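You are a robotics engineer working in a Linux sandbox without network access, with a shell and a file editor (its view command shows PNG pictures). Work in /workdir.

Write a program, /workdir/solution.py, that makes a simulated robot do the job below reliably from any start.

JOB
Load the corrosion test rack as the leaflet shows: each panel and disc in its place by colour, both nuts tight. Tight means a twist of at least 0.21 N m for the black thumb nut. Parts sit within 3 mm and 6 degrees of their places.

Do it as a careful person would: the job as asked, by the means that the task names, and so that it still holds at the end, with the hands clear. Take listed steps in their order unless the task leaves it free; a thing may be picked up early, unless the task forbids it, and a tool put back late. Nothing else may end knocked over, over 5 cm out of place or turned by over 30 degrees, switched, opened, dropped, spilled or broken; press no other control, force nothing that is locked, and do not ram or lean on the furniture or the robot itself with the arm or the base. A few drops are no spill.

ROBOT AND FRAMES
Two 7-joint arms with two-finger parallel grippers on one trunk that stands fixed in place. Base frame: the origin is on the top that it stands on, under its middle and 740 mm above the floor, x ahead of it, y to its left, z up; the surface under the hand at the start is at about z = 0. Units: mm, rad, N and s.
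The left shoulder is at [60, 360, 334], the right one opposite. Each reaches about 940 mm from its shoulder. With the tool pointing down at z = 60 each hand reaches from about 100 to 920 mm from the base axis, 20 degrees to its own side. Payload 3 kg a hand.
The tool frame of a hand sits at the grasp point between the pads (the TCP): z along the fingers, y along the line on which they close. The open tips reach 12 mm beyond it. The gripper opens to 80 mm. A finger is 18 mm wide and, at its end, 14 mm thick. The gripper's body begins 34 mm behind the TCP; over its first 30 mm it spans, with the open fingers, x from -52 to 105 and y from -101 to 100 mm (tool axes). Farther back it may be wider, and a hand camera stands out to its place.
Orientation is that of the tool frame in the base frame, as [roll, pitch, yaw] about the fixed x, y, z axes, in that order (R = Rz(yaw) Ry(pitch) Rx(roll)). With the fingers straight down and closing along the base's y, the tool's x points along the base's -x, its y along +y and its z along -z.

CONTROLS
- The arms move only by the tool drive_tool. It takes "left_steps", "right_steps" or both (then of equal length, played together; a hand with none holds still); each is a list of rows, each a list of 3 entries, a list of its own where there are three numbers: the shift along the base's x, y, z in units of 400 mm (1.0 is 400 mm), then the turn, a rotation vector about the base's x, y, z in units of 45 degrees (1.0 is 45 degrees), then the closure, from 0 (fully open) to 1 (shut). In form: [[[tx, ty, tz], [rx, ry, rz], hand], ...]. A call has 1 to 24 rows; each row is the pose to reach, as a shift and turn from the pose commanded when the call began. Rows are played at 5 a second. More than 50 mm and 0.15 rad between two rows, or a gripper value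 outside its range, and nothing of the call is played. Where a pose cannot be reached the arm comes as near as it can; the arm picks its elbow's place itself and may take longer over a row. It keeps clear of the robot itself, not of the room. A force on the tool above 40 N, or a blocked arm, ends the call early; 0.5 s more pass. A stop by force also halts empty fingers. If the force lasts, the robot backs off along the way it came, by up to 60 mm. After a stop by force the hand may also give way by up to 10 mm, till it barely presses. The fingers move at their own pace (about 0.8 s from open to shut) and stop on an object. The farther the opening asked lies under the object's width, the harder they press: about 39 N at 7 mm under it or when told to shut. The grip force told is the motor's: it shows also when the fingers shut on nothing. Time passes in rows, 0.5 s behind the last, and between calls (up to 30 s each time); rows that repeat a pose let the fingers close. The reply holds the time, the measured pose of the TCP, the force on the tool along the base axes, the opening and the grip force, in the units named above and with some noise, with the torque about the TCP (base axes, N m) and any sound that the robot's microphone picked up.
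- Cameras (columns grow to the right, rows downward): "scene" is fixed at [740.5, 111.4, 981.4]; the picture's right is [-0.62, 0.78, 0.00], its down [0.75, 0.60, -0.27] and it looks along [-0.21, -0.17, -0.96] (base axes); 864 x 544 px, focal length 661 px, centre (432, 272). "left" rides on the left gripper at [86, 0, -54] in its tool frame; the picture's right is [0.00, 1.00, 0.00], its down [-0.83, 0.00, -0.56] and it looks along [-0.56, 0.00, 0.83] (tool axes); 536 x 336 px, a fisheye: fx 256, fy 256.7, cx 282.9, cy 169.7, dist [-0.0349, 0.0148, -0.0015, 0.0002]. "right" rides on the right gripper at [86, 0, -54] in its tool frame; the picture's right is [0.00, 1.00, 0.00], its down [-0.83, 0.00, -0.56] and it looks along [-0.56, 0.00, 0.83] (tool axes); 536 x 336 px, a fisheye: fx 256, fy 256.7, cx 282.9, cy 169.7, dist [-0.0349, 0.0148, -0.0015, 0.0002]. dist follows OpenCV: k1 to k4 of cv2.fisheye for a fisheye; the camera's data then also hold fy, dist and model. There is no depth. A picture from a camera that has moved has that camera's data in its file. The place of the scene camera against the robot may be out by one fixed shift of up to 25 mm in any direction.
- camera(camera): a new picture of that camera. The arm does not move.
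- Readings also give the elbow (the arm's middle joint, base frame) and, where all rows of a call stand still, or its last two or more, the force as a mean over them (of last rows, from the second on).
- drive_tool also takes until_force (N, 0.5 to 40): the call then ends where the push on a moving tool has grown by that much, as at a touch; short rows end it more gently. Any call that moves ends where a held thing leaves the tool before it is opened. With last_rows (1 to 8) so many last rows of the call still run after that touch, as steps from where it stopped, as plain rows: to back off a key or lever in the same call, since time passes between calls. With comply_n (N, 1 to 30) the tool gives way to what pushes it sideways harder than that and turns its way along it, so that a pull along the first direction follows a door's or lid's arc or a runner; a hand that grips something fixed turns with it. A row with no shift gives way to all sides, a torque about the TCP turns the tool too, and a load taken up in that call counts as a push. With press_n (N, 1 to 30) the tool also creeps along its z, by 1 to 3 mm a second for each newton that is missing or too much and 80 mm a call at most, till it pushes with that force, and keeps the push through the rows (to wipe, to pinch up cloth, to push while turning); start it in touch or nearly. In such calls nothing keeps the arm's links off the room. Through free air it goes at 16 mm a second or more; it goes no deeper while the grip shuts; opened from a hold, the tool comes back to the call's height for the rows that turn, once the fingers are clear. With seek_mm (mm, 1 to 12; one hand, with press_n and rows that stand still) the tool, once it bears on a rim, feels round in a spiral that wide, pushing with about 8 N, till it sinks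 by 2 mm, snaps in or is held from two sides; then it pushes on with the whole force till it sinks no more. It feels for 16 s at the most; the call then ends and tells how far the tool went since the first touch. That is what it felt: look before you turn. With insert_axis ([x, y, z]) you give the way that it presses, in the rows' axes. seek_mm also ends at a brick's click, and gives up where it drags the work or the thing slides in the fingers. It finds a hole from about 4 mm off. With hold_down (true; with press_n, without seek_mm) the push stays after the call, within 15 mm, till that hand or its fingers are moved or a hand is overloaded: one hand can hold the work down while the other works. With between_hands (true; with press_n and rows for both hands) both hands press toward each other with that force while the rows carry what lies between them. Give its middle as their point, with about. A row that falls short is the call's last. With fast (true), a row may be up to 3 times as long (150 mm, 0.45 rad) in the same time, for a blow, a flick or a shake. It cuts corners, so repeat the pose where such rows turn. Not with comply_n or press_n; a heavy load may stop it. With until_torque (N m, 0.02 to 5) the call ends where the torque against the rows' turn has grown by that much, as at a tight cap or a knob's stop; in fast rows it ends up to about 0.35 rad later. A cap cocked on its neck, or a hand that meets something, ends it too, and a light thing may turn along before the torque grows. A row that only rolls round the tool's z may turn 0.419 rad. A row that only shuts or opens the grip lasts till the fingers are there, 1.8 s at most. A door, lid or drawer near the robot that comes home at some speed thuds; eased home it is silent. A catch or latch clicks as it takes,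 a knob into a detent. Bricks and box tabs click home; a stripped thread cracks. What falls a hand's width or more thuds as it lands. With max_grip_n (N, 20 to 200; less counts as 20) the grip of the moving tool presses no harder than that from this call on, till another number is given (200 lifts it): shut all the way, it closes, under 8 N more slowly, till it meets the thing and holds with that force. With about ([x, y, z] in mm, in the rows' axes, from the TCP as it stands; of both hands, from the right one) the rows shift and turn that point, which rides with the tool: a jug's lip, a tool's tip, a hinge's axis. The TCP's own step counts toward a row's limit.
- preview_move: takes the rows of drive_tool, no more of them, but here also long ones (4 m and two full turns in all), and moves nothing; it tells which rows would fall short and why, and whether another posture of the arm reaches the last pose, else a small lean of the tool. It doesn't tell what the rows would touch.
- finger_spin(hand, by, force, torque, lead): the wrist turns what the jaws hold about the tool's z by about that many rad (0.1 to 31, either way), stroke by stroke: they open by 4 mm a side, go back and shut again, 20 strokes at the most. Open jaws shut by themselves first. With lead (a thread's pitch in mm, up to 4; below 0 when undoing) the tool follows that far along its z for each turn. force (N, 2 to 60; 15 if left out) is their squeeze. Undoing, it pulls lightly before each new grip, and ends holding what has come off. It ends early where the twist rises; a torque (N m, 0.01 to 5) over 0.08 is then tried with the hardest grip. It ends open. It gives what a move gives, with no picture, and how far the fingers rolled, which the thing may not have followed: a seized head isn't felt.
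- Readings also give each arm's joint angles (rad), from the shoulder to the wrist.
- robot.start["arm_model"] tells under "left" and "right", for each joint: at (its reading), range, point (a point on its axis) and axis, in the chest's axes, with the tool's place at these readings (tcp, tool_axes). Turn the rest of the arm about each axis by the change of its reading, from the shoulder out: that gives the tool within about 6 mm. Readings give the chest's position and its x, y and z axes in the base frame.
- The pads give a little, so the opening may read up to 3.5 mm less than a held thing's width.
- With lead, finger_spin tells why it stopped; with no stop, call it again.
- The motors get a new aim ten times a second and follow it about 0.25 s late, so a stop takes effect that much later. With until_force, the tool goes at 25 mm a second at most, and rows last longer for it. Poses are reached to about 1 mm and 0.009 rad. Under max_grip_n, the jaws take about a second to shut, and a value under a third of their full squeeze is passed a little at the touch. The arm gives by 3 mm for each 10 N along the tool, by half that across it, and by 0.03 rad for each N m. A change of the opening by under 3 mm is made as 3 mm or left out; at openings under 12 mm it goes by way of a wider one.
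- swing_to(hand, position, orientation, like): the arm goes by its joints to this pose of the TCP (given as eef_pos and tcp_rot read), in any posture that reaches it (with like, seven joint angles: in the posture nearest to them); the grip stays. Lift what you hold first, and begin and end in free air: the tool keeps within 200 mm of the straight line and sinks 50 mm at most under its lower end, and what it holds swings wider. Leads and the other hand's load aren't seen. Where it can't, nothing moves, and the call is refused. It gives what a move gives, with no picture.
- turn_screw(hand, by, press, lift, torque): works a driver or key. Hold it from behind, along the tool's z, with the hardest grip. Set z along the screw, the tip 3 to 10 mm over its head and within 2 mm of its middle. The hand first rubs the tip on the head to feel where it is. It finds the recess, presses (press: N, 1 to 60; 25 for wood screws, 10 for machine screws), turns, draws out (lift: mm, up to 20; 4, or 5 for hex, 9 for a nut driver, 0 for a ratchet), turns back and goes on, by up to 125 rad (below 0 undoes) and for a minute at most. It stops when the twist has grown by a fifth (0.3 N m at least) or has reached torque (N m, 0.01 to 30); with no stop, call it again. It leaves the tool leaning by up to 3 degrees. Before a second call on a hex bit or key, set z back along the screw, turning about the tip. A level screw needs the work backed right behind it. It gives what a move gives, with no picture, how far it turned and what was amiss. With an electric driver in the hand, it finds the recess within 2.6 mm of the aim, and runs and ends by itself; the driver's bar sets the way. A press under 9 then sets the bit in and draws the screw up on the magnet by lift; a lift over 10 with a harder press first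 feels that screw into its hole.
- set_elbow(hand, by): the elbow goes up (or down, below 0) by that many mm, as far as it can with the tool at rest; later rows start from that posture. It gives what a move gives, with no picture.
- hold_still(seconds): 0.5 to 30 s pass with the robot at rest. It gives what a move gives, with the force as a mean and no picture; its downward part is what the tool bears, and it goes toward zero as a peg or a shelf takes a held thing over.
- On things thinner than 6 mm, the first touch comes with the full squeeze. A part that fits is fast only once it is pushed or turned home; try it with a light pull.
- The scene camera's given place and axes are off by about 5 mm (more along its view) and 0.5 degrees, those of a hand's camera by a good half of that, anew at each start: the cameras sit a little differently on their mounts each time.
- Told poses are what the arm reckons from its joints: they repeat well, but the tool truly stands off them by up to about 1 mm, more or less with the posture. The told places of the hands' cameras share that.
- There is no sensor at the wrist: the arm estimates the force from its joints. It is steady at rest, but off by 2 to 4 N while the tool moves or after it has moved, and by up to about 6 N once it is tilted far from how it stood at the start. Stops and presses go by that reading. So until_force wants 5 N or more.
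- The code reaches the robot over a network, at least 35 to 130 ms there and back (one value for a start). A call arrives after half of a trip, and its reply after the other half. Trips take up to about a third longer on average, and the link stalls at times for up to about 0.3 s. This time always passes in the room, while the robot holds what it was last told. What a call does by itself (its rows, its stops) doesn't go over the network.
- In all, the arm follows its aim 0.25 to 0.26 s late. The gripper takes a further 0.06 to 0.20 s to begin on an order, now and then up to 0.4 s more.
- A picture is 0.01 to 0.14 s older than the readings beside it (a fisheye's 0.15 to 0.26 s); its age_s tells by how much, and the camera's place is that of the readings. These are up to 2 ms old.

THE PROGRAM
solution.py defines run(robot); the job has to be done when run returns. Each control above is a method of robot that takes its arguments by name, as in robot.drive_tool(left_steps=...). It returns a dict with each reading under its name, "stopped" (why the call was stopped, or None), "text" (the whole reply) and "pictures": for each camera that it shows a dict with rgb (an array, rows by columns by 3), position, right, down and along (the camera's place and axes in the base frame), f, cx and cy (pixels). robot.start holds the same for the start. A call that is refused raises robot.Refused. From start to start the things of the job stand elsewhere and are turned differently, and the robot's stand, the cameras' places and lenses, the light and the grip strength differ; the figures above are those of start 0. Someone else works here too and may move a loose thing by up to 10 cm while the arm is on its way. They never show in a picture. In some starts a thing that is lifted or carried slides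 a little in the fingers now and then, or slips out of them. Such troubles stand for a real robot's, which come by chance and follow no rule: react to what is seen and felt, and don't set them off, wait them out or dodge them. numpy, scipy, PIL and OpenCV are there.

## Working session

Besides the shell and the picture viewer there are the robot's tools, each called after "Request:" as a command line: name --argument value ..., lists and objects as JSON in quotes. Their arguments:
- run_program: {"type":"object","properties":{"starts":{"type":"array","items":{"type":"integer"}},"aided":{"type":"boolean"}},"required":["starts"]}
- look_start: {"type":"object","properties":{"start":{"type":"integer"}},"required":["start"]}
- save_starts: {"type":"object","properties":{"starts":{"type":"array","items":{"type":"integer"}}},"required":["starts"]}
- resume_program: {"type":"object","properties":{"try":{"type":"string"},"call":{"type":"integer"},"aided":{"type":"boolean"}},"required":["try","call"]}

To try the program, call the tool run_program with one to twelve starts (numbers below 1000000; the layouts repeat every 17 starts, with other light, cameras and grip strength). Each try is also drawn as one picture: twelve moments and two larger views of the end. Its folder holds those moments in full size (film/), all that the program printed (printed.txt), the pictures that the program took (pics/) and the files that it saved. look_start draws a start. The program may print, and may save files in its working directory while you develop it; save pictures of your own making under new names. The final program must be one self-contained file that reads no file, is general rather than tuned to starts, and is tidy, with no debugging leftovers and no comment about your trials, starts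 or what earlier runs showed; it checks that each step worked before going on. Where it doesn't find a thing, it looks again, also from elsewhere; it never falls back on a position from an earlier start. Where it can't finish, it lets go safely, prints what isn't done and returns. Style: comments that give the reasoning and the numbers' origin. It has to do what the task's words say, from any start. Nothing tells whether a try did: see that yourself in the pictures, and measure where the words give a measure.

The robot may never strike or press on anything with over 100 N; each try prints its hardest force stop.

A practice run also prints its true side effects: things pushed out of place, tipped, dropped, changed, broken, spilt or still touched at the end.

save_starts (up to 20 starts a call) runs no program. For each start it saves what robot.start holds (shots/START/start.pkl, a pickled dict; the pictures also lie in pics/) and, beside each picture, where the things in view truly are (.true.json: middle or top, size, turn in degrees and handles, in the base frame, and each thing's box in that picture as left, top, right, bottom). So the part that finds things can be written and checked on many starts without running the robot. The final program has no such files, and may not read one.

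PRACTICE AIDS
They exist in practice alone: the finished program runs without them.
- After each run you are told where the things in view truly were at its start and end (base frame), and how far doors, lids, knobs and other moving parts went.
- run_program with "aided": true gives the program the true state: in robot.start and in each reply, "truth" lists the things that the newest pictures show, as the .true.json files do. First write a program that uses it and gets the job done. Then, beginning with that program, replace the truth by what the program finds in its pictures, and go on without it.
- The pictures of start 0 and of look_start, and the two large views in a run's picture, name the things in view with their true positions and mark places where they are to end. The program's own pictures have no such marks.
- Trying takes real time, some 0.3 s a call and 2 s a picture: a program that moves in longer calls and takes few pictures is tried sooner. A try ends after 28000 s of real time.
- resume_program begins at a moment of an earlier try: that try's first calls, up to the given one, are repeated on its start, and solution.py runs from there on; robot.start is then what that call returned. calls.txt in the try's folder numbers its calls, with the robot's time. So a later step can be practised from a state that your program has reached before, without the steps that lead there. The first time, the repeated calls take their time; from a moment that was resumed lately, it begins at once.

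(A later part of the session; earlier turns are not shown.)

```bash
cd /workdir; cat src/a_geometry.py src/b_kit.py
```

```text
import copy
import itertools
from collections import Counter
from contextlib import contextmanager
from dataclasses import dataclass
from operator import itemgetter

import cv2
import numpy as np
from scipy.spatial.transform import Rotation

X, Y, Z = np.eye(3)


# ---------------------------------------------------------------- frames

def shift(x=0.0, y=0.0, z=0.0):
    T = np.eye(4)
    T[:3, 3] = x, y, z
    return T


def turn(axis, degrees):
    T = np.eye(4)
    T[:3, :3] = Rotation.from_rotvec(unit(axis) * np.radians(degrees)).as_matrix()
    return T


def raised(T, height):
    return shift(z=height) @ T


def unit(v):
    v = np.asarray(v, float)
    return v / np.maximum(np.linalg.norm(v, axis=-1, keepdims=True), 1e-12)


def inv(T):
    return np.linalg.inv(T)


def apply(T, points):
    return np.asarray(points, float) @ T[:3, :3].T + T[:3, 3]


def nudge(T, twist):
    """T shifted by twist[:3] and turned about its own origin by twist[3:] (base axes)."""
    moved = T.copy()
    moved[:3, :3] = Rotation.from_rotvec(twist[3:]).as_matrix() @ T[:3, :3]
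    moved[:3, 3] += twist[:3]
    return moved


def twist_to(A, B):
    """The twist that nudges A onto B."""
    return np.r_[B[:3, 3] - A[:3, 3], Rotation.from_matrix(B[:3, :3] @ A[:3, :3].T).as_rotvec()]


def angle(a, b):
    return np.degrees(np.arccos(np.clip(unit(a) @ unit(b), -1, 1)))


def heading(v):
    return np.degrees(np.arctan2(v[1], v[0]))


def levelled(T):
    """The pose flat on the table that comes nearest to T."""
    return shift(*T[:2, 3]) @ turn(Z, heading(T[:3, 0]))


def spaced(a, b, step):
    """Points between a and b, about step apart, the ends left out."""
    a, b = np.asarray(a, float), np.asarray(b, float)
    n = max(1, int(round(np.linalg.norm(b - a) / step)))
    return a + (b - a) * ((np.arange(n) + 0.5) / n)[:, None]


# ---------------------------------------------------------------- solids

class Block:
    """A box about its middle; with only_top, just the rim of its top face shows."""

    def __init__(self, size, at=None, only_top=False):
        self.half = np.array(size, float) / 2
        self.at = np.eye(4) if at is None else at
        self.low, self.high = -self.half, self.half
        self.only_top = only_top

    def distance(self, P):
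        q = np.abs(P) - self.half
        return np.linalg.norm(np.maximum(q, 0), axis=-1) + np.minimum(q.max(axis=-1), 0)

    def edges(self, eye, step):
        points, tangents = [], []
        for k, sa, sb in itertools.product(range(3), (-1, 1), (-1, 1)):
            start = np.roll([-1, sa, sb], k) * self.half
            end = np.roll([1, sa, sb], k) * self.half
            if self.only_top and min(start[2], end[2]) < 0:
                continue
            line = spaced(start, end, step)
            points.append(line)
            tangents.append(np.tile(np.eye(3)[k], (len(line), 1)))
        return np.vstack(points), np.vstack(tangents)

    def skin(self, step):
        axes = [np.linspace(-h, h, int(np.ceil(2 * h / step)) + 1) for h in self.half]
        grid = np.stack(np.meshgrid(*axes), -1).reshape(-1, 3)
        return grid[self.distance(grid) > -1e-6]


class Turned:
    """A solid of revolution about z; outline lists the (radius, z) corners of its section."""

    def __init__(self, outline, at=None):
        self.a = np.array(outline, float)
        self.b = np.roll(self.a, -1, axis=0)
        self.at = np.eye(4) if at is None else at
        r = self.a[:, 0].max()
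        self.low = np.array([-r, -r, self.a[:, 1].min()])
        self.high = np.array([r, r, self.a[:, 1].max()])
        self.faces = [(a, b) for a, b in zip(self.a, self.b) if a[0] > 0 or b[0] > 0]

    def distance(self, P):
        r, z = np.hypot(P[..., 0], P[..., 1]), P[..., 2]
        nearest, inside = np.full(r.shape, np.inf), np.zeros(r.shape, bool)
        for (r0, z0), (r1, z1) in self.faces:
            dr, dz = r1 - r0, z1 - z0
            t = np.clip(((r - r0) * dr + (z - z0) * dz) / (dr * dr + dz * dz), 0, 1)
            nearest = np.minimum(nearest, np.hypot(r - r0 - t * dr, z - z0 - t * dz))
            if dz:
                inside ^= ((z0 > z) != (z1 > z)) & (r < r0 + (z - z0) * dr / dz)
        return np.where(inside, -nearest, nearest)

    @staticmethod
    def ring(r, z, step):
        n = max(12, int(2 * np.pi * r / step))
        a = np.arange(n) * 2 * np.pi / n
        return (np.c_[r * np.cos(a), r * np.sin(a), np.full(n, z)],
                np.c_[-np.sin(a), np.cos(a), np.zeros(n)])

    def edges(self, eye, step):
        """The rims, and the lines along which the eye's rays graze a face."""
        found = [self.ring(r, z, step) for r, z in self.a if r > 0]
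        for (r0, z0), (r1, z1) in self.faces:
            if z0 == z1:
                continue
            cosine = (r0 + (eye[2] - z0) * (r1 - r0) / (z1 - z0)) / max(np.hypot(*eye[:2]), 1e-6)
            if abs(cosine) >= 1:
                continue
            for side in (-1, 1):
                a = np.arctan2(eye[1], eye[0]) + side * np.arccos(cosine)
                out = np.array([np.cos(a), np.sin(a), 0])
                start, end = r0 * out + z0 * Z, r1 * out + z1 * Z
                line = spaced(start, end, step)
                found.append((line, np.tile(unit(end - start), (len(line), 1))))
        return np.vstack([f[0] for f in found]), np.vstack([f[1] for f in found])

    def skin(self, step):
        return np.vstack([self.ring(r, z, step)[0] for a, b in self.faces for r, z in spaced(a, b, step)])


def pipe(outer, inner, low, high, at=None):
    """A straight pipe by its diameters; a rod where inner is 0."""
    return Turned([(inner / 2, low), (outer / 2, low), (outer / 2, high), (inner / 2, high)], at)


class Thing:
    """Solids that move together. Fits use the edges of those in shown."""

    def __init__(self, name, solids, pose=None, shown=None):
        self.name, self.solids = name, solids
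        self.pose = np.eye(4) if pose is None else pose
        self.shown = solids if shown is None else shown

    @property
    def place(self):
        return self.pose[:3, 3]

    @property
    def axis(self):
        return self.pose[:3, 2]

    def at(self, pose):
        moved = copy.copy(self)
        moved.pose = pose
        return moved

    def distance(self, P, within=30.0):
        """Signed distance of the points from the thing, capped at within."""
        P = np.asarray(P, float)
        flat = P.reshape(-1, 3)
        nearest = np.full(len(flat), within)
        if not len(flat):
            return nearest.reshape(P.shape[:-1])
        low, high = flat.min(0) - within, flat.max(0) + within
        for solid in self.solids:
            T = self.pose @ solid.at
            middle = apply(T, (solid.low + solid.high) / 2)
            span = np.abs(T[:3, :3]) @ (solid.high - solid.low) / 2
            if (middle + span < low).any() or (middle - span > high).any():
                continue
            near = np.flatnonzero((np.abs(flat - middle) < span + within).all(1))
            nearest[near] = np.minimum(nearest[near], solid.distance(apply(inv(T), flat[near])))
        return nearest.reshape(P.shape[:-1])

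    def edges(self, eye, step):
        points, tangents = [], []
        for solid in self.shown:
            T = self.pose @ solid.at
            P, D = solid.edges(apply(inv(T), eye), step)
            points.append(apply(T, P))
            tangents.append(D @ T[:3, :3].T)
        return np.vstack(points), np.vstack(tangents)

    def skin(self, step):
        return np.vstack([apply(self.pose @ s.at, s.skin(step)) for s in self.solids])


def distance(things, P, within=30.0):
    nearest = np.full(np.shape(P)[:-1], within)
    for thing in things:
        nearest = np.minimum(nearest, thing.distance(P, within))
    return nearest


# ---------------------------------------------------------------- the kit
# Sizes in mm, measured in the hand cameras' pictures and by the jaws' opening. A thing's frame
# has z up as it stands; parts have their origin in the middle of their length.

MAT_TOP, PLATE_TOP, BOSS_TOP, SOCKET_TOP, STUD_TOP = 8.0, 26.0, 38.0, 41.0, 122.0
MAT_SIZE, PLATE_SIZE = np.array([320.0, 718.0]), np.array([149.0, 269.0])

# The rack's frame lies on the table under the middle of the plate, x from slots to studs.
STUDS = [shift(34.6, -95.0), shift(34.6, -12.0)]
SOCKET = shift(34.6, 85.2)
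SLOTS = [shift(-45.4, y, 49.0) @ turn(Y, -20) for y in (-96, -32, 32, 96)]
SLOT_DEPTH = 18.0


def make_mat():
    """Its frame lies on the table, x away from the leaflet, which stands along a long side."""
    return Thing("mat", [Block((*MAT_SIZE, MAT_TOP), shift(z=MAT_TOP / 2), only_top=True)])


def make_table():
    return Thing("table", [Block((4000, 4000, 100), shift(z=-50))])


def make_leaflet():
    """An A3 card that leans back by 30 degrees, with its prop, in the mat's frame."""
    return Thing("leaflet", [Block((20, 446, 320), shift(-210) @ turn(Y, -30) @ shift(-10, 0, 150)),
                             Block((160, 446, 20), shift(-310, 0, 10))])


def make_robot(shoulders):
    """The trunk's post and the parts of the arms that stand on the table."""
    return Thing("robot", [pipe(130, 0, 0, 110), pipe(50, 0, 110, 600)]
                 + [pipe(width, 0, low, high, shift(*shoulder[:2])) for shoulder in shoulders
                    for width, low, high in ((220, 0, 140), (160, 140, 400))])


def make_rack():
    shown = [Block((*PLATE_SIZE, 18), shift(z=PLATE_TOP - 9), only_top=True),
             pipe(41, 31.5, PLATE_TOP, SOCKET_TOP, SOCKET)]
    for stud in STUDS:
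        shown += [Turned([(0, BOSS_TOP), (3.9, BOSS_TOP), (3.9, STUD_TOP - 1), (3, STUD_TOP), (0, STUD_TOP)], stud),
                  pipe(19.5, 0, PLATE_TOP, BOSS_TOP, stud)]
    shown += [Block((4.1, 49.5, 1), slot @ shift(z=-0.5), only_top=True) for slot in SLOTS]
    blocks = [Block((16, 62, 24), slot @ shift(z=-12)) for slot in SLOTS]
    return Thing("rack", shown + blocks, shown=shown)


def make_fingers(gap):
    """The fingers in the tool frame: the task's figures, the rest as the other camera shows it."""
    solids = []
    for side in (-1, 1):
        solids += [Block((18, 14, 18), shift(0, side * (gap / 2 + 7), 3)),
                   Block((20, 14, 14), shift(0, side * (gap / 2 + 14), -13)),
                   Block((22, 27, 16), shift(0, side * (gap / 2 + 13.5), -28))]
    return Thing("fingers", solids)


# The gripper's body in two tiers, its clamp, the camera, the camera's stalk, the wrist's knob and the wrist.
HAND = Thing("hand", [Block((44, 202, 28), shift(z=-51)), Block((62, 202, 55), shift(z=-90)),
                      Block((24, 40, 40), shift(-41, 0, -64)),
                      Block((30, 30, 24), shift(92, 0, -64) @ turn(Y, -34)),
                      Block((66, 10, 10), shift(55, 0, -79) @ turn(Y, -22)),
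                      Block((80, 190, 40), shift(-38, 0, -140)), pipe(110, 0, -300, -117)])


BULK = np.vstack([HAND.skin(40), make_fingers(80).skin(40)])


@dataclass(eq=False)
class Kind:
    name: str
    solid: object
    tilts: tuple             # the angles from upright at which it lies still on a top
    reversible: bool         # whether it fits either way up
    grips: tuple = ()        # (frame, width): where it can be pinched, the jaws closing along that frame's y
    depth: float = 0.0       # how far beyond the TCP that place is held, so that its foot clears the fingertips
    askew: float = 16.0      # how far the tool may be off its axis as it is fitted, in degrees
    righting: float = 0.0    # from which lean it drops safely onto its foot: half of that which topples it
    holder: object = None    # what it may stand in on the mat, in its own frame
    squeeze: float = 200.0   # the grip's limit in N; 20 is the least, for thin plastic

    @property
    def half(self):
        return self.solid.high[2]

    @property
    def reach(self):
        """How far its middle may lie from that of a patch of its colour."""
        return max(10.0, 0.5 * np.linalg.norm(self.solid.high[1:]))


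BY_ENDS = turn(X, 90)
PANEL = Kind("panel", Block((3, 48, 80)), (90,), True, ((shift(z=33) @ turn(Z, 90), 3), (shift(z=32), 48)),
             askew=61, holder=Block((16, 62, 16), shift(z=-32)))
DISC = Kind("disc", Turned([(4.75, -2.5), (22.6, -2.5), (22.8, 2.3), (4.75, 2.5)]), (0,), True, ((shift(), 46),),
            depth=7.5, righting=40, holder=Turned([(0, -11.5), (15, -11.5), (15, -2.5), (4, -2.5), (4, 8), (0, 8)]))
SPACER = Kind("spacer", pipe(19.8, 9.6, -8, 8), (0, 90), True, ((shift(), 20), (BY_ENDS, 16)), depth=7, righting=26)
NUT = Kind("nut", Turned([(4.2, -8), (8, -8), (8, -4), (13.4, -4), (13.4, 8), (4.2, 8)]), (0, 90, 180), False,
           ((shift(z=2), 27.5), (BY_ENDS, 16)), depth=5, righting=20)
TUBE = Kind("tube", Turned([(0, -45), (15, -45), (15, 45), (12, 45), (12, -42), (0, -42)]), (0, 90), False,
            ((shift(z=36), 30),), depth=4, righting=9, squeeze=20)
FUNNEL = Kind("funnel", Turned([(1.5, -38), (3.2, -38), (3.2, -22), (7, -22), (11, -15), (11, -9), (16, -9), (16, -5),
                                (11, -5), (28.5, 26), (28.5, 38), (26.5, 38), (26.5, 26), (1.5, -20)]),
              (0, 70, 180), False, ((shift(z=32), 57),), depth=4, askew=50, squeeze=20)
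# The cup that the funnel comes in. It stays where it is, and from above it looks like the tube.
CUP = Kind("cup", pipe(34, 24, -15, 15), (0,), True)


class Part(Thing):
    """A part of the kit; held_up tells that it stands in its kind's holder."""

    def __init__(self, kind, colour, pose=None, held_up=False):
        super().__init__(f"{colour} {kind.name}", [kind.solid], pose)
        self.kind, self.colour, self.held_up = kind, colour, held_up

    @property
    def tilt(self):
        tilt = angle(self.axis, Z)
        return min(tilt, 180 - tilt) if self.kind.reversible else tilt

    def rim(self):
        """Points on the edges, which hold the part's extremes in every direction."""
        return self.edges(self.place + 1e6 * self.axis, 2.0)[0]

    def headings(self):
        """The turns about the vertical that make it look different, some 8 mm apart at its ends."""
        if self.kind is not PANEL and not 1 < self.tilt < 179:
            return [0]
        step = min(30, np.degrees(8 / np.linalg.norm(self.rim()[:, :2] - self.place[:2], axis=1).max()))
        return np.arange(0, 180 if self.kind.reversible else 360, step)

    def spins(self):
        """The turns about its own axis that leave it as it is."""
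        return [turn(Z, degrees) for degrees in range(0, 360, 180 if self.kind is PANEL else 15)]

    def holder(self):
        return Thing("holder", [self.kind.holder], self.pose)


# ---------------------------------------------------------------- the leaflet

@dataclass(eq=False)
class Seat:
    name: str
    part: Part      # as it is to end, in the rack's frame
    way: float      # how far it travels along its axis from the first touch to there
    least: float    # and how much of that has to be done before it may be let go


def leaflet_steps():
    """The leaflet's steps 2 to 7 in their order. Slots and studs count from the end away from the socket."""
    for n, (slot, colour) in enumerate(zip(SLOTS, ("red", "white", "blue", "green")), 1):
        yield Seat(f"{colour} panel in slot {n}", Part(PANEL, colour, slot @ shift(z=PANEL.half - SLOT_DEPTH)),
                   SLOT_DEPTH, SLOT_DEPTH - 4)
    layers = [layer for metals in (("steel", "copper"), ("brass", "steel"), ("copper", "brass"))
              for layer in ((DISC, metals), (SPACER, ("white", "white")))] + [(NUT, ("black", "black"))]
    foot = BOSS_TOP
    for kind, colours in layers:
        for n, (stud, colour) in enumerate(zip(STUDS, colours), 1):
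            # 8 mm down a stud nothing comes off it again; the nut meets the thread after 12.
            yield Seat(f"{colour} {kind.name} on stud {n}", Part(kind, colour, stud @ shift(z=foot + kind.half)),
                       STUD_TOP - foot, 8)
        foot += 2 * kind.half
    tube = SOCKET @ shift(z=PLATE_TOP + TUBE.half)
    yield Seat("tube in the socket", Part(TUBE, "collector", tube), SOCKET_TOP - PLATE_TOP, SOCKET_TOP - PLATE_TOP - 4)
    # The funnel rests on its flange, which lies 9 mm under its middle and 29 mm over its tip.
    yield Seat("funnel on the tube", Part(FUNNEL, "orange", tube @ shift(z=TUBE.half + 9)), 29, 26)
```

```bash
cd /workdir; cat src/c_view.py src/d_fit.py
```

```text
# ---------------------------------------------------------------- pictures

class View:
    """One picture with its camera. The told camera place is corrected by mount."""

    def __init__(self, picture, mount=None, blockers=()):
        u, _, vt = np.linalg.svd(np.array([picture[k] for k in ("right", "down", "along")], float).T)
        self.told = shift(*picture["position"])
        self.told[:3, :3] = u @ vt
        self.pose = self.told if mount is None else self.told @ mount
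        self.focal = np.array([picture["f"], picture.get("fy", picture["f"])], float)
        self.centre = np.array([picture["cx"], picture["cy"]], float)
        self.dist = picture["dist"] if picture.get("model") == "fisheye" else None
        self.blockers = list(blockers)
        self.rgb = np.asarray(picture["rgb"])
        self.smooth = cv2.GaussianBlur(self.rgb.astype(np.float32), (0, 0), 0.7)
        self.cache = {}

    @property
    def eye(self):
        return self.pose[:3, 3]

    def project(self, P):
        q = (np.asarray(P, float) - self.eye) @ self.pose[:3, :3]
        if self.dist is None:
            return q[..., :2] / np.maximum(q[..., 2:], 1.0) * self.focal + self.centre
        r = np.hypot(q[..., 0], q[..., 1]) + 1e-9
        theta = np.arctan2(r, q[..., 2])
        bent = theta * np.polyval([*self.dist[::-1], 1], theta ** 2)
        return q[..., :2] * (bent / r)[..., None] * self.focal + self.centre

    def inside(self, uv, border=5):
        """Whether the pixels lie in the picture; a fisheye's goes black beyond about 1.05 rad."""
        size = np.array(self.rgb.shape[1::-1])
        ok = ((uv > border) & (uv < size - 1 - border)).all(-1)
        if self.dist is not None:
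            ok &= np.linalg.norm((uv - self.centre) / self.focal, axis=-1) < 1.02
        return ok

    def pixel_size(self, point):
        return np.linalg.norm(point - self.eye) / self.focal[0]

    def sees(self, P, own=(), others=()):
        """Which points are in the picture, hidden neither by their own thing nor by others.

        The others count as 1 mm larger: beside their outlines an edge can't be told from them.
        """
        ok = self.inside(self.project(P))
        if not ok.any():
            return ok
        Q = P[ok]
        length = np.linalg.norm(self.eye - Q, axis=1, keepdims=True)
        steps = np.r_[0.7, 1.5, np.arange(2.5, min(length.max() - 25, 180), 2.5)]
        rays = Q[:, None] + ((self.eye - Q) / length)[:, None] * np.minimum(steps, length - 25)[..., None]
        free = (distance(own, rays, 0.5) > -0.15).all(1)
        gaps = distance(list(others) + self.blockers, rays, 1.5)
        ok[ok] = free & (gaps[:, :4] > -1.0).all(1) & (gaps[:, 4:] > 1.0).all(1)
        return ok

    def outline(self, thing, others=(), spacing=3.0):
        """Visible edge points of a thing, spacing pixels apart, and their normals in the picture."""
        P, D = thing.edges(self.eye, spacing * self.pixel_size(thing.place))
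        along = self.project(P + 0.1 * D) - self.project(P)
        # An edge that points at the eye has no direction in the picture.
        ok = np.linalg.norm(along, axis=1) > 0.025 / self.pixel_size(thing.place)
        ok[ok] = self.sees(P[ok], [thing], others)
        return P[ok], unit(along[ok])[:, ::-1] * [1, -1]

    def clear(self):
        """1 where the picture shows the scene, 0 where it shows the hand or nothing."""
        if "clear" not in self.cache:
            pixels = np.dstack(np.meshgrid(*map(np.arange, self.rgb.shape[1::-1])))
            mask = self.inside(pixels).astype(np.uint8)
            for thing in self.blockers:
                for solid in thing.solids:
                    P = apply(thing.pose @ solid.at, solid.skin(12))
                    P = P[unit(P - self.eye) @ self.pose[:3, 2] > 0.4]
                    if len(P) > 2:
                        cv2.fillConvexPoly(mask, cv2.convexHull(self.project(P).astype(np.int32)), 0)
            self.cache["clear"] = cv2.erode(mask, np.ones((5, 5))).astype(np.float32)
        return self.cache["clear"]

    def tint(self, colour):
        """0 to 1 for each pixel: how much it has that colour.

        Hues are log ratios against the picture's greys; wood reads (0.17, 0.23), copper
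        (0.55, 0.47), brass (0.2, 0.8). White tops are 0.3 brighter than their surroundings,
        the nuts 1.0 darker; steel is as dark, or bright where it mirrors a lamp.
        """
        if colour not in self.cache:
            def above(value, limit):
                return np.clip((value - limit) / 0.08 + 0.5, 0, 1)

            red, green, blue = np.moveaxis(np.log(self.smooth + 8), -1, 0)
            rg, gb = red - green, green - blue
            grey = (np.hypot(rg, gb) < 0.17) & (green > 4)
            rg, gb = rg - np.median(rg[grey]), gb - np.median(gb[grey])
            light = green - np.log(cv2.medianBlur(np.ascontiguousarray(self.rgb[..., 1]), 121) + 8.0)
            # No part is 60 mm wide all over, as the lamps' pools and the robot's white shell are.
            side = int(min(200, 60 * self.focal[0] / self.eye[2]))
            spot = cv2.morphologyEx(cv2.GaussianBlur(green, (0, 0), 0.8), cv2.MORPH_TOPHAT, np.ones((side, side)))
            plain = above(0.2, np.abs(rg)) * above(0.2, np.abs(gb)) * above(0.29, rg + gb)
            white, black = plain * above(light, 0.1) * above(spot, 0.16), plain * above(-0.5, light)
            orange = above(rg, 0.34) * above(gb, 0.22)
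            tints = {"white": white, "black": black, "steel": np.maximum(white, black),
                     "collector": np.maximum(white, black),
                     "orange": orange, "copper": orange, "brass": above(gb, 0.47) * above(0.36, np.abs(rg)),
                     "red": above(rg, 0.45) * above(0.26, gb), "green": above(-0.25, rg) * above(gb, 0.1),
                     "blue": above(-0.2, gb) * above(0, rg)}
            self.cache.update({name: tint.astype(np.float32) for name, tint in tints.items()})
        return self.cache[colour]

    def tensor(self, blur):
        """Colour gradients as a structure tensor (xx, xy, yy), relative to the local brightness."""
        if blur not in self.cache:
            image = cv2.GaussianBlur(np.sqrt(self.rgb.astype(np.float32) + 8) * 24, (0, 0), blur)
            gx, gy = (cv2.Sobel(image, -1, *d, ksize=3, scale=blur / 8) for d in ((1, 0), (0, 1)))
            self.cache[blur] = np.dstack([(gx * gx).sum(2), (gx * gy).sum(2), (gy * gy).sum(2)])
        return self.cache[blur]

    def support(self, P, normals, blur=1.0):
        """0 to 1 for each point: how clearly the picture has an edge of that direction there."""
        xx, xy, yy = np.moveaxis(sample(self.tensor(blur), self.project(P)), -1, 0)
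        nx, ny = normals[..., 0], normals[..., 1]
        across = np.maximum(xx * nx * nx + 2 * xy * nx * ny + yy * ny * ny, 0)
        clear = np.maximum(np.sqrt(across) - np.sqrt(np.maximum(xx + yy - across, 0)), 0)
        return clear / (clear + 5.0)

    def offsets(self, P, normals, reach):
        """How far along each normal the picture's edge lies, in pixels, and how strong it is."""
        s = np.arange(-reach - 1.0, reach + 1.01, 0.25)
        line = self.project(P)[:, None] + s[:, None] * normals[:, None]
        beside = (normals[:, ::-1] * [1, -1])[:, None]
        profile = sum(sample(self.smooth, line + k * beside, cv2.INTER_CUBIC) for k in (-1, 0, 1)) / 3
        slope, s = np.linalg.norm(profile[:, 4:] - profile[:, :-4], axis=2), s[2:-2]
        a, b, c = slope[:, :-2], slope[:, 1:-1], slope[:, 2:]
        # Of several peaks the strong and near one is meant.
        merit = np.where((b >= a) & (b > c), b, 0) * np.exp(-0.5 * (s[1:-1] / reach) ** 2)
        pick = np.arange(len(P)), merit.argmax(1)
        a, b, c = a[pick], b[pick], c[pick]
        fine = np.clip(0.125 * (a - c) / np.minimum(a - 2 * b + c, -1e-6), -0.25, 0.25)
        return s[1:-1][pick[1]] + fine, np.where(merit[pick] > 0, b, 0)

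    def evidence(self, P, normals, origin, reach):
        """Normal equations (H, g) for the twist about origin that puts the points on their edges."""
        if len(P) < 6:
            return np.zeros((6, 6)), np.zeros(6)
        miss, strength = self.offsets(P, normals, reach)
        uv = self.project(P)
        pull = np.stack([((self.project(P + 0.05 * e) - uv) * normals).sum(1) / 0.05 for e in (X, Y, Z)], 1)
        J = np.hstack([pull, np.cross(P - origin, pull)])
        # Camera grain makes slopes of about 4 grey levels. Neighbours share their errors,
        # so a point counts as good to 1 px only; those far off the rest count less (Cauchy).
        weight = strength ** 2 / (strength ** 2 + 12.0 ** 2) / (1 + (miss / (0.35 * reach)) ** 2)
        return (J.T * weight) @ J, J.T @ (weight * miss)


def sample(image, uv, how=cv2.INTER_LINEAR):
    flat = uv.reshape(-1, 2).astype(np.float32)
    rows = np.pad(flat, ((0, 512 - len(flat) % 512), (0, 0))).reshape(-1, 512, 2)
    values = cv2.remap(image, rows, None, how)
    return values.reshape(-1, *image.shape[2:])[:len(flat)].reshape(uv.shape[:-1] + image.shape[2:])


# ---------------------------------------------------------------- fitting shapes to pictures

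def prior(frame, shifts, degrees):
    """The information matrix of a pose known to these tolerances along and about frame's axes."""
    R = np.kron(np.eye(2), frame[:3, :3])
    return R @ np.diag(1 / np.r_[shifts, np.radians(degrees)] ** 2) @ R.T


def fit(thing, views, known, others=(), reaches=(3, 3, 2, 2, 1.5, 1.5), around=None):
    """The thing moved onto its edges in the views, held to the pose around by known."""
    around = thing.pose if around is None else around
    for n, reach in enumerate(reaches):
        if n % 3 == 0:
            outlines = [view.outline(thing, others) for view in views]
            outlines = [(apply(inv(thing.pose), P), normals) for P, normals in outlines]
        H, g = known.copy(), known @ twist_to(thing.pose, around)
        for view, (P, normals) in zip(views, outlines):
            dH, dg = view.evidence(apply(thing.pose, P), normals, thing.place, reach)
            H, g = H + dH, g + dg
        thing = thing.at(nudge(thing.pose, np.linalg.solve(H, g)))
    return thing


def slide(thing, views, shifts, others=(), slack=0.0):
    """The thing at that of the shifts where the views support its edges best, and that support.

    Edges count that lie about slack (mm) off.
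    """
    total, count = np.zeros(len(shifts)), 0
    for view in views:
        blur = min((1.0, 1.6, 2.5, 4.0), key=lambda b: abs(b - slack / view.pixel_size(thing.place)))
        P, normals = view.outline(thing, others, spacing=3.0 * blur)
        keep = slice(None, None, 1 + len(P) // 250)
        P, normals = P[keep], normals[keep]
        if len(P):
            total += view.support(P + shifts[:, None], normals, blur).sum(1)
            count += len(P)
    best = total.argmax()
    return thing.at(shift(*shifts[best]) @ thing.pose), total[best] / (count + 8)


def grid(reach, step, heights=(0,)):
    side = np.arange(-np.floor(reach / step), np.floor(reach / step) + 1) * step
    return np.array(list(itertools.product(side, side, heights)), float)


def agreement(thing, views, others=()):
    return slide(thing, views, np.zeros((1, 3)), others)[1]


def calibrate(rack, views, others=()):
    """The camera's true seat on the hand (as a correction to the told one), and the rack.

    The views show the rack from different sides, so an error of the seat moves it differently
    in each. The task gives that error as about 3 mm and 0.3 degrees; twice that is allowed.
    """
    mount = np.eye(4)
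    level = prior(np.eye(4), (50, 50, 1.0), (0.1, 0.1, 20))
    seat = prior(np.eye(4), (6, 6, 6), (0.6, 0.6, 0.6))
    # Each told pose is off by some tenths of a millimetre of its own, which caps a view's weight.
    wobble = inv(prior(np.eye(4), (0.3, 0.3, 0.3), (0.06, 0.06, 0.06)))
    flat = levelled(rack.pose)
    for n in range(2):
        seen = []
        for view in views:
            view.pose = view.told @ mount
            near = slide(rack, [view], grid(9, 1.5, (-4, 0, 4)), others)[0] if n == 0 else rack
            near = fit(near, [view], prior(np.eye(4), (5, 5, 5), (1, 1, 2)), others)
            P, normals = view.outline(near, others)
            seen.append((near.pose, view.evidence(P, normals, near.place, 1.5)[0]))
        H, g = np.zeros((12, 12)), np.zeros(12)
        H[:6, :6], g[:6] = level, level @ twist_to(rack.pose, flat)
        H[6:, 6:], g[6:] = seat, seat @ twist_to(mount, np.eye(4))
        for view, (pose, weight) in zip(views, seen):
            weight = inv(inv(weight + 1e-6 * np.eye(6)) + wobble)
            # A camera truly moved by a twist shows the rack moved by the opposite one.
            effect = [twist_to(rack.pose, view.pose @ nudge(np.eye(4), -1e-4 * e) @ inv(view.pose) @ rack.pose) / 1e-4
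                      for e in np.eye(6)]
            J = np.hstack([np.eye(6), np.array(effect).T])
            H, g = H + J.T @ weight @ J, g + J.T @ weight @ twist_to(rack.pose, pose)
        step = np.linalg.solve(H, g)
        rack, mount = rack.at(nudge(rack.pose, step[:6])), mount @ nudge(np.eye(4), step[6:])
    for view in views:
        view.pose = view.told @ mount
    return mount, rack
```

```bash
cd /workdir; cat src/e_find.py src/f_arm.py
```

```text
# ---------------------------------------------------------------- finding things

CELL = 4.0
# A part that is there has a likeness of about 0.5 to 0.8, an empty place one below 0.25.
SURE, SEEN, LIKELY = 0.55, 0.35, 0.2
# The rack's edges have a support of 0.45 to 0.7, less once it is loaded; a rack that has moved one of 0.2.
RACK_SURE, RACK_SEEN = 0.38, 0.3
score = itemgetter(1)


class Bench:
    """What is known to stand on the table."""

    def __init__(self, mat, shoulders):
        self.mat, self.table = mat, make_table()
        self.robot = make_robot(shoulders)
        self.rack = make_rack().at(mat.pose)
        self.holders = []
        self.loose = []     # parts still to be fitted
        self.fitted = []    # parts on the rack, in its frame

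    @property
    def walls(self):
        return [make_leaflet().at(self.mat.pose), self.robot]

    def parts(self):
        return self.loose + [part.at(self.rack.pose @ part.pose) for part in self.fitted]

    def things(self, but=None):
        fixed = [self.table, self.mat, self.rack, *self.walls]
        return fixed + self.holders + [part for part in self.parts() if part is not but]

    def top(self):
        """The height of the tallest thing that the hands pass over."""
        return max([STUD_TOP] + [part.rim()[:, 2].max() for part in self.parts()])

    def floor(self, P):
        """The height of the top under each point: the table, the mat or the rack's plate."""
        def over(thing, size):
            return (np.abs(apply(inv(thing.pose), P)[..., :2]) < size / 2).all(-1)

        return np.where(over(self.rack, PLATE_SIZE), PLATE_TOP, np.where(over(self.mat, MAT_SIZE), MAT_TOP, 0.0))

    def ground(self, middle=None, radius=np.inf):
        """A grid of points on the tops, and which of them lie in the open within radius of middle.

        The table ends 43 mm before the mat and 240 mm beside it.
        """
        u, v = np.arange(-330, 206, CELL), np.arange(-600, 600, CELL)
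        middle = np.zeros(3) if middle is None else apply(inv(self.mat.pose), middle)
        u, v = np.meshgrid(u[np.abs(u - middle[0]) < radius + 60], v[np.abs(v - middle[1]) < radius + 60])
        P = apply(self.mat.pose, np.dstack([u, v, 0 * u]))
        P[..., 2] = self.floor(P)
        return P, (np.hypot(u - middle[0], v - middle[1]) < radius) & (distance(self.walls, P + 8 * Z) > 4)


def find_mat(views):
    """The mat, to about 20 mm: the rectangle round which the pictures turn from its blue to the wood's brown."""
    cell = 5.0
    xs, ys = np.arange(-200, 1200, cell), np.arange(-900, 900, cell)
    ground = np.stack([*np.meshgrid(xs, ys), np.full((len(ys), len(xs)), MAT_TOP)], -1)
    warming = np.zeros((2, len(ys), len(xs)), np.float32)
    for view in views:
        uv = view.project(ground)
        red, _, blue = np.moveaxis(np.log(sample(view.smooth, uv) + 8), -1, 0)
        warmth = cv2.GaussianBlur(red - blue, (0, 0), 1.5)
        slope = np.array([cv2.Sobel(warmth, -1, *d, scale=1 / 8) for d in ((1, 0), (0, 1))])
        slope *= cv2.erode(view.inside(uv).astype(np.uint8), np.ones((7, 7)))
        warming += slope / (np.hypot(*slope) + 0.05)
    rim, _ = make_mat().edges(Z, cell)
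    outward = np.sign(rim) * (np.abs(rim) > np.r_[MAT_SIZE / 2 - 0.01, np.inf])
    found = []
    for yaw in range(-90, 90, 2):
        cells = np.round(apply(turn(Z, yaw), rim)[:, 1::-1] / cell).astype(int) + 80
        kernels = np.zeros((2, 161, 161), np.float32)
        kernels[:, cells[:, 0], cells[:, 1]] = apply(turn(Z, yaw), outward)[:, :2].T
        score = sum(cv2.filter2D(w, -1, k, borderType=cv2.BORDER_CONSTANT) for w, k in zip(warming, kernels))
        row, column = np.unravel_index(score.argmax(), score.shape)
        found.append((score.max(), xs[column], ys[row], yaw))
    _, x, y, yaw = max(found)
    return make_mat().at(shift(x, y) @ turn(Z, yaw))


def find_flat(thing, views, reach, degrees, others=()):
    """The mat or the rack within reach (mm) and degrees of where it was thought, and how well the views bear it out."""
    tries = [slide(thing.at(thing.pose @ turn(Z, yaw)), views, grid(reach, 3), others, slack=2.5)
             for yaw in np.arange(-degrees, degrees + 1, 1.5)]
    thing = fit(max(tries, key=score)[0], views, prior(np.eye(4), (5, 5, 0.7), (0.15, 0.15, 2)), others)
    return thing.at(levelled(thing.pose)), agreement(thing, views, others)


def best_views(views, place, count=4):
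    """The views that show a place most closely."""
    showing = [view for view in views if sample(view.clear(), view.project(place)) > 0.5]
    return sorted(showing, key=lambda view: view.pixel_size(place))[:count]


def likeness(part, views, others):
    """0 to 1: how well the views bear out the part's edges, and its colour.

    Of a white part only the faces that look up stand out, about a sixth of what is seen.
    """
    skin = part.skin(np.linalg.norm(part.kind.solid.high) / 8)
    tints = [sample(view.tint(part.colour), view.project(skin[view.sees(skin, [part], others)])) for view in views]
    tints = np.concatenate([*tints, np.zeros(5)])
    return agreement(part, views, others) * min(1.0, tints.mean() / (0.12 if part.colour in ("white", "collector") else 0.5))


def rests(kind, colour):
    """The part in each way that it may stand or lie, over the origin of a top at height 0."""
    if kind.holder:
        yield Part(kind, colour, shift(z=-apply(kind.holder.at, kind.holder.low)[2]), held_up=True)
    for tilt in kind.tilts:
        part = Part(kind, colour, turn(Y, tilt))
        yield part.at(raised(part.pose, -part.rim()[:, 2].min()))


def patches(part, views, ground, searched, limit):
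    """The places in ground (a grid of points) over which the views show most of the part's colour."""
    rim = part.rim()
    tops = ground + np.percentile(rim[:, 2], 75) * Z
    side = 2 * int(np.linalg.norm(rim[:, :2], axis=1).max() / CELL) + 1
    shows, total = np.zeros((2, *searched.shape), np.float32)
    for view in views:
        uv = view.project(tops)
        clear = sample(view.clear(), uv)
        area = cv2.boxFilter(clear * sample(view.tint(part.colour), uv), -1, (side, side), normalize=False)
        weight = clear * (400 / np.linalg.norm(tops - view.eye, axis=-1)) ** 3
        # By their roots, so that what all views show counts for more than what only one does.
        shows += weight * np.sqrt(np.maximum(area, 0))
        total += weight
    # Smoothed, so that of the places which take in a whole patch its middle comes first.
    area = cv2.GaussianBlur((CELL * shows / (total + 0.1)) ** 2, (0, 0), max(1, side / 6)) * searched
    least = 0.1 * cv2.contourArea(cv2.convexHull(rim[:, :2].astype(np.float32)))
    for _ in range(limit):
        if area.max() < least:
            break
        place = ground[np.unravel_index(area.argmax(), area.shape)]
        area[np.linalg.norm((ground - place)[..., :2], axis=-1) < 1.3 * part.kind.reach] = 0
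        yield place


def settle(part, views, others, loose=False):
    """The part fitted to its edges, and its likeness. Unless loose it keeps to its rest's height and tilt."""
    known = prior(np.eye(4), (6, 6, 6), (12, 12, 12)) if loose else prior(np.eye(4), (6, 6, 0.5), (0.7, 0.7, 12))
    part = fit(part, views, known, others, reaches=(5, 4, 3, 3, 2, 2, 2, 1.5, 1.5))
    return part, likeness(part, views, others)


def gaping(tube, views):
    """Above 0 if the views bear out that the tube's top is its open end, below 0 if they show the opposite.

    The bore's edge has a support of about 0.6 on an open end, and next to none on a closed one.
    """
    total = 0.0
    for view, side in itertools.product(views, (1, -1)):
        end = tube.pose @ shift(z=side * TUBE.half)
        if angle(view.eye - end[:3, 3], side * tube.axis) < 70:
            bore = Thing("bore", [Turned([(0, 0), (12, 0), (0, 0.1)])], end)
            total += side * (agreement(bore, [view]) - 0.3)
    return total


def find_parts(kind, colour, count, views, bench, middle=None, radius=np.inf):
    """Up to count parts that the bench doesn't list yet, within radius of middle; each with its likeness."""
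    ground, searched = bench.ground(middle, radius)
    others = bench.things()
    searched &= distance(bench.parts() + bench.holders, ground + 8 * Z) > 4
    likes = {}
    for rest in rests(kind, colour):
        sure = apart([part for part in likes if likes[part] > SURE])
        if rest.tilt > 1 and len(sure) >= count:
            break
        rough = []
        for place in patches(rest, views, ground, searched, 4 * count + 16):
            near = best_views(views, place + rest.place, 3)
            if len(near) > 1 and distance(bench.parts() + (sure if rest.tilt > 1 else []), place + rest.place) > 6:
                part, support = max((slide(rest.at(shift(*place) @ turn(Z, yaw) @ rest.pose), near,
                                           grid(kind.reach, 2.5), slack=2) for yaw in rest.headings()), key=score)
                rough.append((part.at(raised(part.pose, -place[2])), support))
        for part, _ in sorted(rough, key=score, reverse=True)[:count + 5]:
            # Beside the edge of the mat or the plate it may stand on either top.
            floors = np.unique(bench.floor(part.place + grid(6, 6)))
            part, like = max((settle(part.at(raised(part.pose, floor)), best_views(views, part.place), others)
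                              for floor in floors), key=score)
            if like > LIKELY and distance(others, part.skin(4)).min() > -3:
                likes[part] = like
    return [(part, likes[part]) for part in apart(sorted(likes, key=likes.get, reverse=True))[:count]]


def apart(parts):
    """The parts without those that would lie inside an earlier one."""
    kept = []
    for part in parts:
        if all(np.linalg.norm(part.place - other.place) > 1.8 * part.kind.solid.high[1] for other in kept):
            kept.append(part)
    return kept


# ---------------------------------------------------------------- the arms

DOWN = np.diag([-1.0, 1, -1, 1])
FULL_GAP = 80.0


def tool(place, yaw=0.0, lean=0.0):
    """A tool pose with the fingers down; a lean above 0 lifts the hand's camera."""
    return shift(*place) @ turn(Z, yaw) @ turn(Y, lean) @ DOWN


def steps_between(A, B, mm, rad):
    twist = twist_to(A, B)
    n = int(np.ceil(max(np.linalg.norm(twist[:3]) / mm, np.linalg.norm(twist[3:]) / rad, 1e-6)))
    return [nudge(A, twist * k / n) for k in range(1, n + 1)]


class Arm:
    def __init__(self, robot, side):
        self.robot, self.side = robot, side
        self.note(robot.start)
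        self.aim = self.pose
        self.opening = min(self.gap, FULL_GAP)
        self.mount = np.eye(4)
        self.held = None    # the part between the fingers, in the tool's frame
        self.width = 0.0    # and the jaws' opening on it
        model = robot.start["arm_model"][side]
        chest = shift(*robot.start["chest position"])
        chest[:3, :3] = np.array(robot.start["chest axes"]).T
        self.zero, self.limits = np.array(model["at"]), np.array(model["range"])
        self.pivots, self.axes = apply(chest, model["point"]), unit(model["axis"]) @ chest[:3, :3].T
        self.tool_at_zero = self.pose
        self.shoulder = self.pivots[1]
        self.camera = inv(self.pose) @ View(robot.start["pictures"][side]).told
        # With the tool down, this yaw against the arm's own heading is the middle of the last joint's range.
        self.mid_roll = 0.0
        self.mid_roll = self.posture(self.pose)[6] + np.degrees(self.limits[6].mean() - self.zero[6]) * self.axes[6, 2]

    def note(self, reply):
        self.reply = reply
        self.pose = shift(*reply[self.side + "_eef_pos"])
        self.pose[:3, :3] = Rotation.from_euler("xyz", reply[self.side + "_tcp_rot"]).as_matrix()
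        self.gap = reply[self.side + "_finger_gap"]
        self.joints = np.array(reply[self.side + "_joint angles"])

    # ---- reach

    def forward(self, joints):
        """The tool's pose and the Jacobian at these joint angles."""
        T, pivots, axes = np.eye(4), [], []
        turns = Rotation.from_rotvec(self.axes * (joints - self.zero)[:, None]).as_matrix()
        for pivot, axis, R in zip(self.pivots, self.axes, turns):
            pivots.append(apply(T, pivot))
            axes.append(T[:3, :3] @ axis)
            link = shift(*(pivot - R @ pivot))
            link[:3, :3] = R
            T = T @ link
        T = T @ self.tool_at_zero
        return T, np.vstack([np.cross(axes, T[:3, 3] - np.array(pivots)).T, np.array(axes).T])

    def solve(self, pose, joints):
        """Joint angles for a pose, from these on and with the elbow kept up; None out of reach."""
        scale = np.array([1, 1, 1, 300, 300, 300.0])
        for _ in range(25):
            T, J = self.forward(joints)
            miss, J = twist_to(T, pose) * scale, J * scale[:, None]
            if np.linalg.norm(miss) < 1.0:
                return joints
            back = J.T @ inv(J @ J.T + 100 * np.eye(6))
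            elbow_up = -0.3 * joints * np.eye(7)[2]
            step = back @ (miss - J @ elbow_up) + elbow_up
            joints = joints + step * min(1, 0.5 / np.abs(step).max())
        return None

    def room(self, pose):
        """How far (rad) the nearest joint is from its limit at a pose; the elbow also from being stretched."""
        # With the wrist nearer to the shoulder than this, the folded arm meets itself.
        if np.linalg.norm(apply(pose, (0, 0, -210)) - self.shoulder) < 250:
            return -1.0
        joints = self.zero.copy()
        here, there = self.posture(self.tool_at_zero), self.posture(pose)
        joints[6] += np.radians(there[6] - here[6]) * self.axes[6, 2]
        joints[0] += np.radians(self.bearing(there[:3]) - self.bearing(here[:3])) * self.axes[0, 2]
        joints = self.solve(pose, joints)
        if joints is None:
            return -1.0
        return min((joints - self.limits[:, 0]).min(), (self.limits[:, 1] - joints).min(), joints[3] - 0.6)

    def bearing(self, place):
        return heading(place - self.shoulder)

    def posture(self, pose):
        """A pose as its place, its lean (a rotation vector) and its roll from the middle of the wrist's range."""
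        lean = unit(np.cross(-Z, pose[:3, 2])) * np.radians(angle(-Z, pose[:3, 2]))
        yaw = heading(-Rotation.from_rotvec(-lean).apply(pose[:3, 0]))
        return np.r_[pose[:3, 3], lean, (yaw - self.bearing(pose[:3, 3]) - self.mid_roll + 180) % 360 - 180]

    def course(self, start, goal, height, bulk):
        """Poses from start to goal that keep the points bulk (tool frame) above height on the way.

        The roll goes the way that the wrist can, and the hand keeps 280 mm from the shoulder,
        about where the folded elbow meets its limit.
        """
        a, b = self.posture(start), self.posture(goal)
        nearest = min(280, *(np.linalg.norm((p[:3] - self.shoulder)[:2]) for p in (a, b)))
        legs = int(np.ceil(np.abs((b - a) / [110, 110, 110, 0.35, 0.35, 0.35, 20]).max() + 1e-6))
        poses = []
        for p in np.linspace(a, b, legs + 1):
            out = p[:2] - self.shoulder[:2]
            p[:2] = self.shoulder[:2] + unit(out) * max(np.linalg.norm(out), nearest)
            pose = nudge(tool(p[:3], p[6] + self.mid_roll + self.bearing(p[:3])), np.r_[0, 0, 0, p[3:6]])
            poses.append(raised(pose, max(0, height - apply(pose, bulk)[:, 2].min())))
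        return poses + [goal]

    def reaches(self, poses):
        """Whether the robot itself finds that the hand can go through these poses."""
        reply = self.robot.preview_move(**{self.side + "_steps": self.rows(poses[-24:])})
        return "fall short" not in reply["text"]

    # ---- motion

    def rows(self, poses):
        rows, last = [], np.zeros(3)
        for pose in poses:
            step, rotation = np.split(twist_to(self.aim, pose), 2)
            # Beyond half a turn the rotation vector has to go on growing instead of jumping round.
            last = min(rotation, rotation - 2 * np.pi * unit(rotation), key=lambda r: np.linalg.norm(r - last))
            rows.append([(step / 400).tolist(), (last / (np.pi / 4)).tolist(), float(1 - self.opening / FULL_GAP)])
        return rows

    def drive(self, poses, **options):
        """Play poses as rows; returns why that was stopped, or None."""
        for first in range(0, len(poses), 24):
            now = poses[first:first + 24]
            self.note(self.robot.drive_tool(**{self.side + "_steps": self.rows(now)}, **options))
            # Rows count from the commanded pose, which isn't told. The measured one scatters
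            # by 1 mm round it, so it corrects the reckoning only a little, unless that is lost.
            off = twist_to(now[-1], self.pose)
            lost = self.reply["stopped"] or np.linalg.norm(off[:3]) > 3 or np.linalg.norm(off[3:]) > 0.03
            self.aim = self.pose if lost else nudge(now[-1], 0.3 * off)
            if self.reply["stopped"]:
                return self.reply["stopped"]
        return None

    def move(self, *poses, pace=40.0, **options):
        """Go straight through the poses, pace mm a row, and rest for a row."""
        rows = [self.aim]
        for pose in poses:
            rows += steps_between(rows[-1], pose, pace, 0.13)
        return self.drive(rows[1:] + rows[-1:], **options)

    def jaws(self, opening, **options):
        self.opening = float(np.clip(opening, 0, FULL_GAP))
        return self.drive([self.aim], **options)

    def twist(self):
        """The torque on the tool about the vertical, at rest."""
        self.note(self.robot.hold_still(seconds=0.5))
        return self.reply[self.side + "_torque"][2]

    def look(self):
        """A picture of the hand's camera; the arm has by then crept on, as the camera's place tells."""
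        view = View(self.robot.camera(camera=self.side)["pictures"][self.side], self.mount)
        self.pose = view.told @ inv(self.camera)
        view.blockers = [HAND.at(self.pose), make_fingers(self.gap).at(self.pose)]
        return view
```

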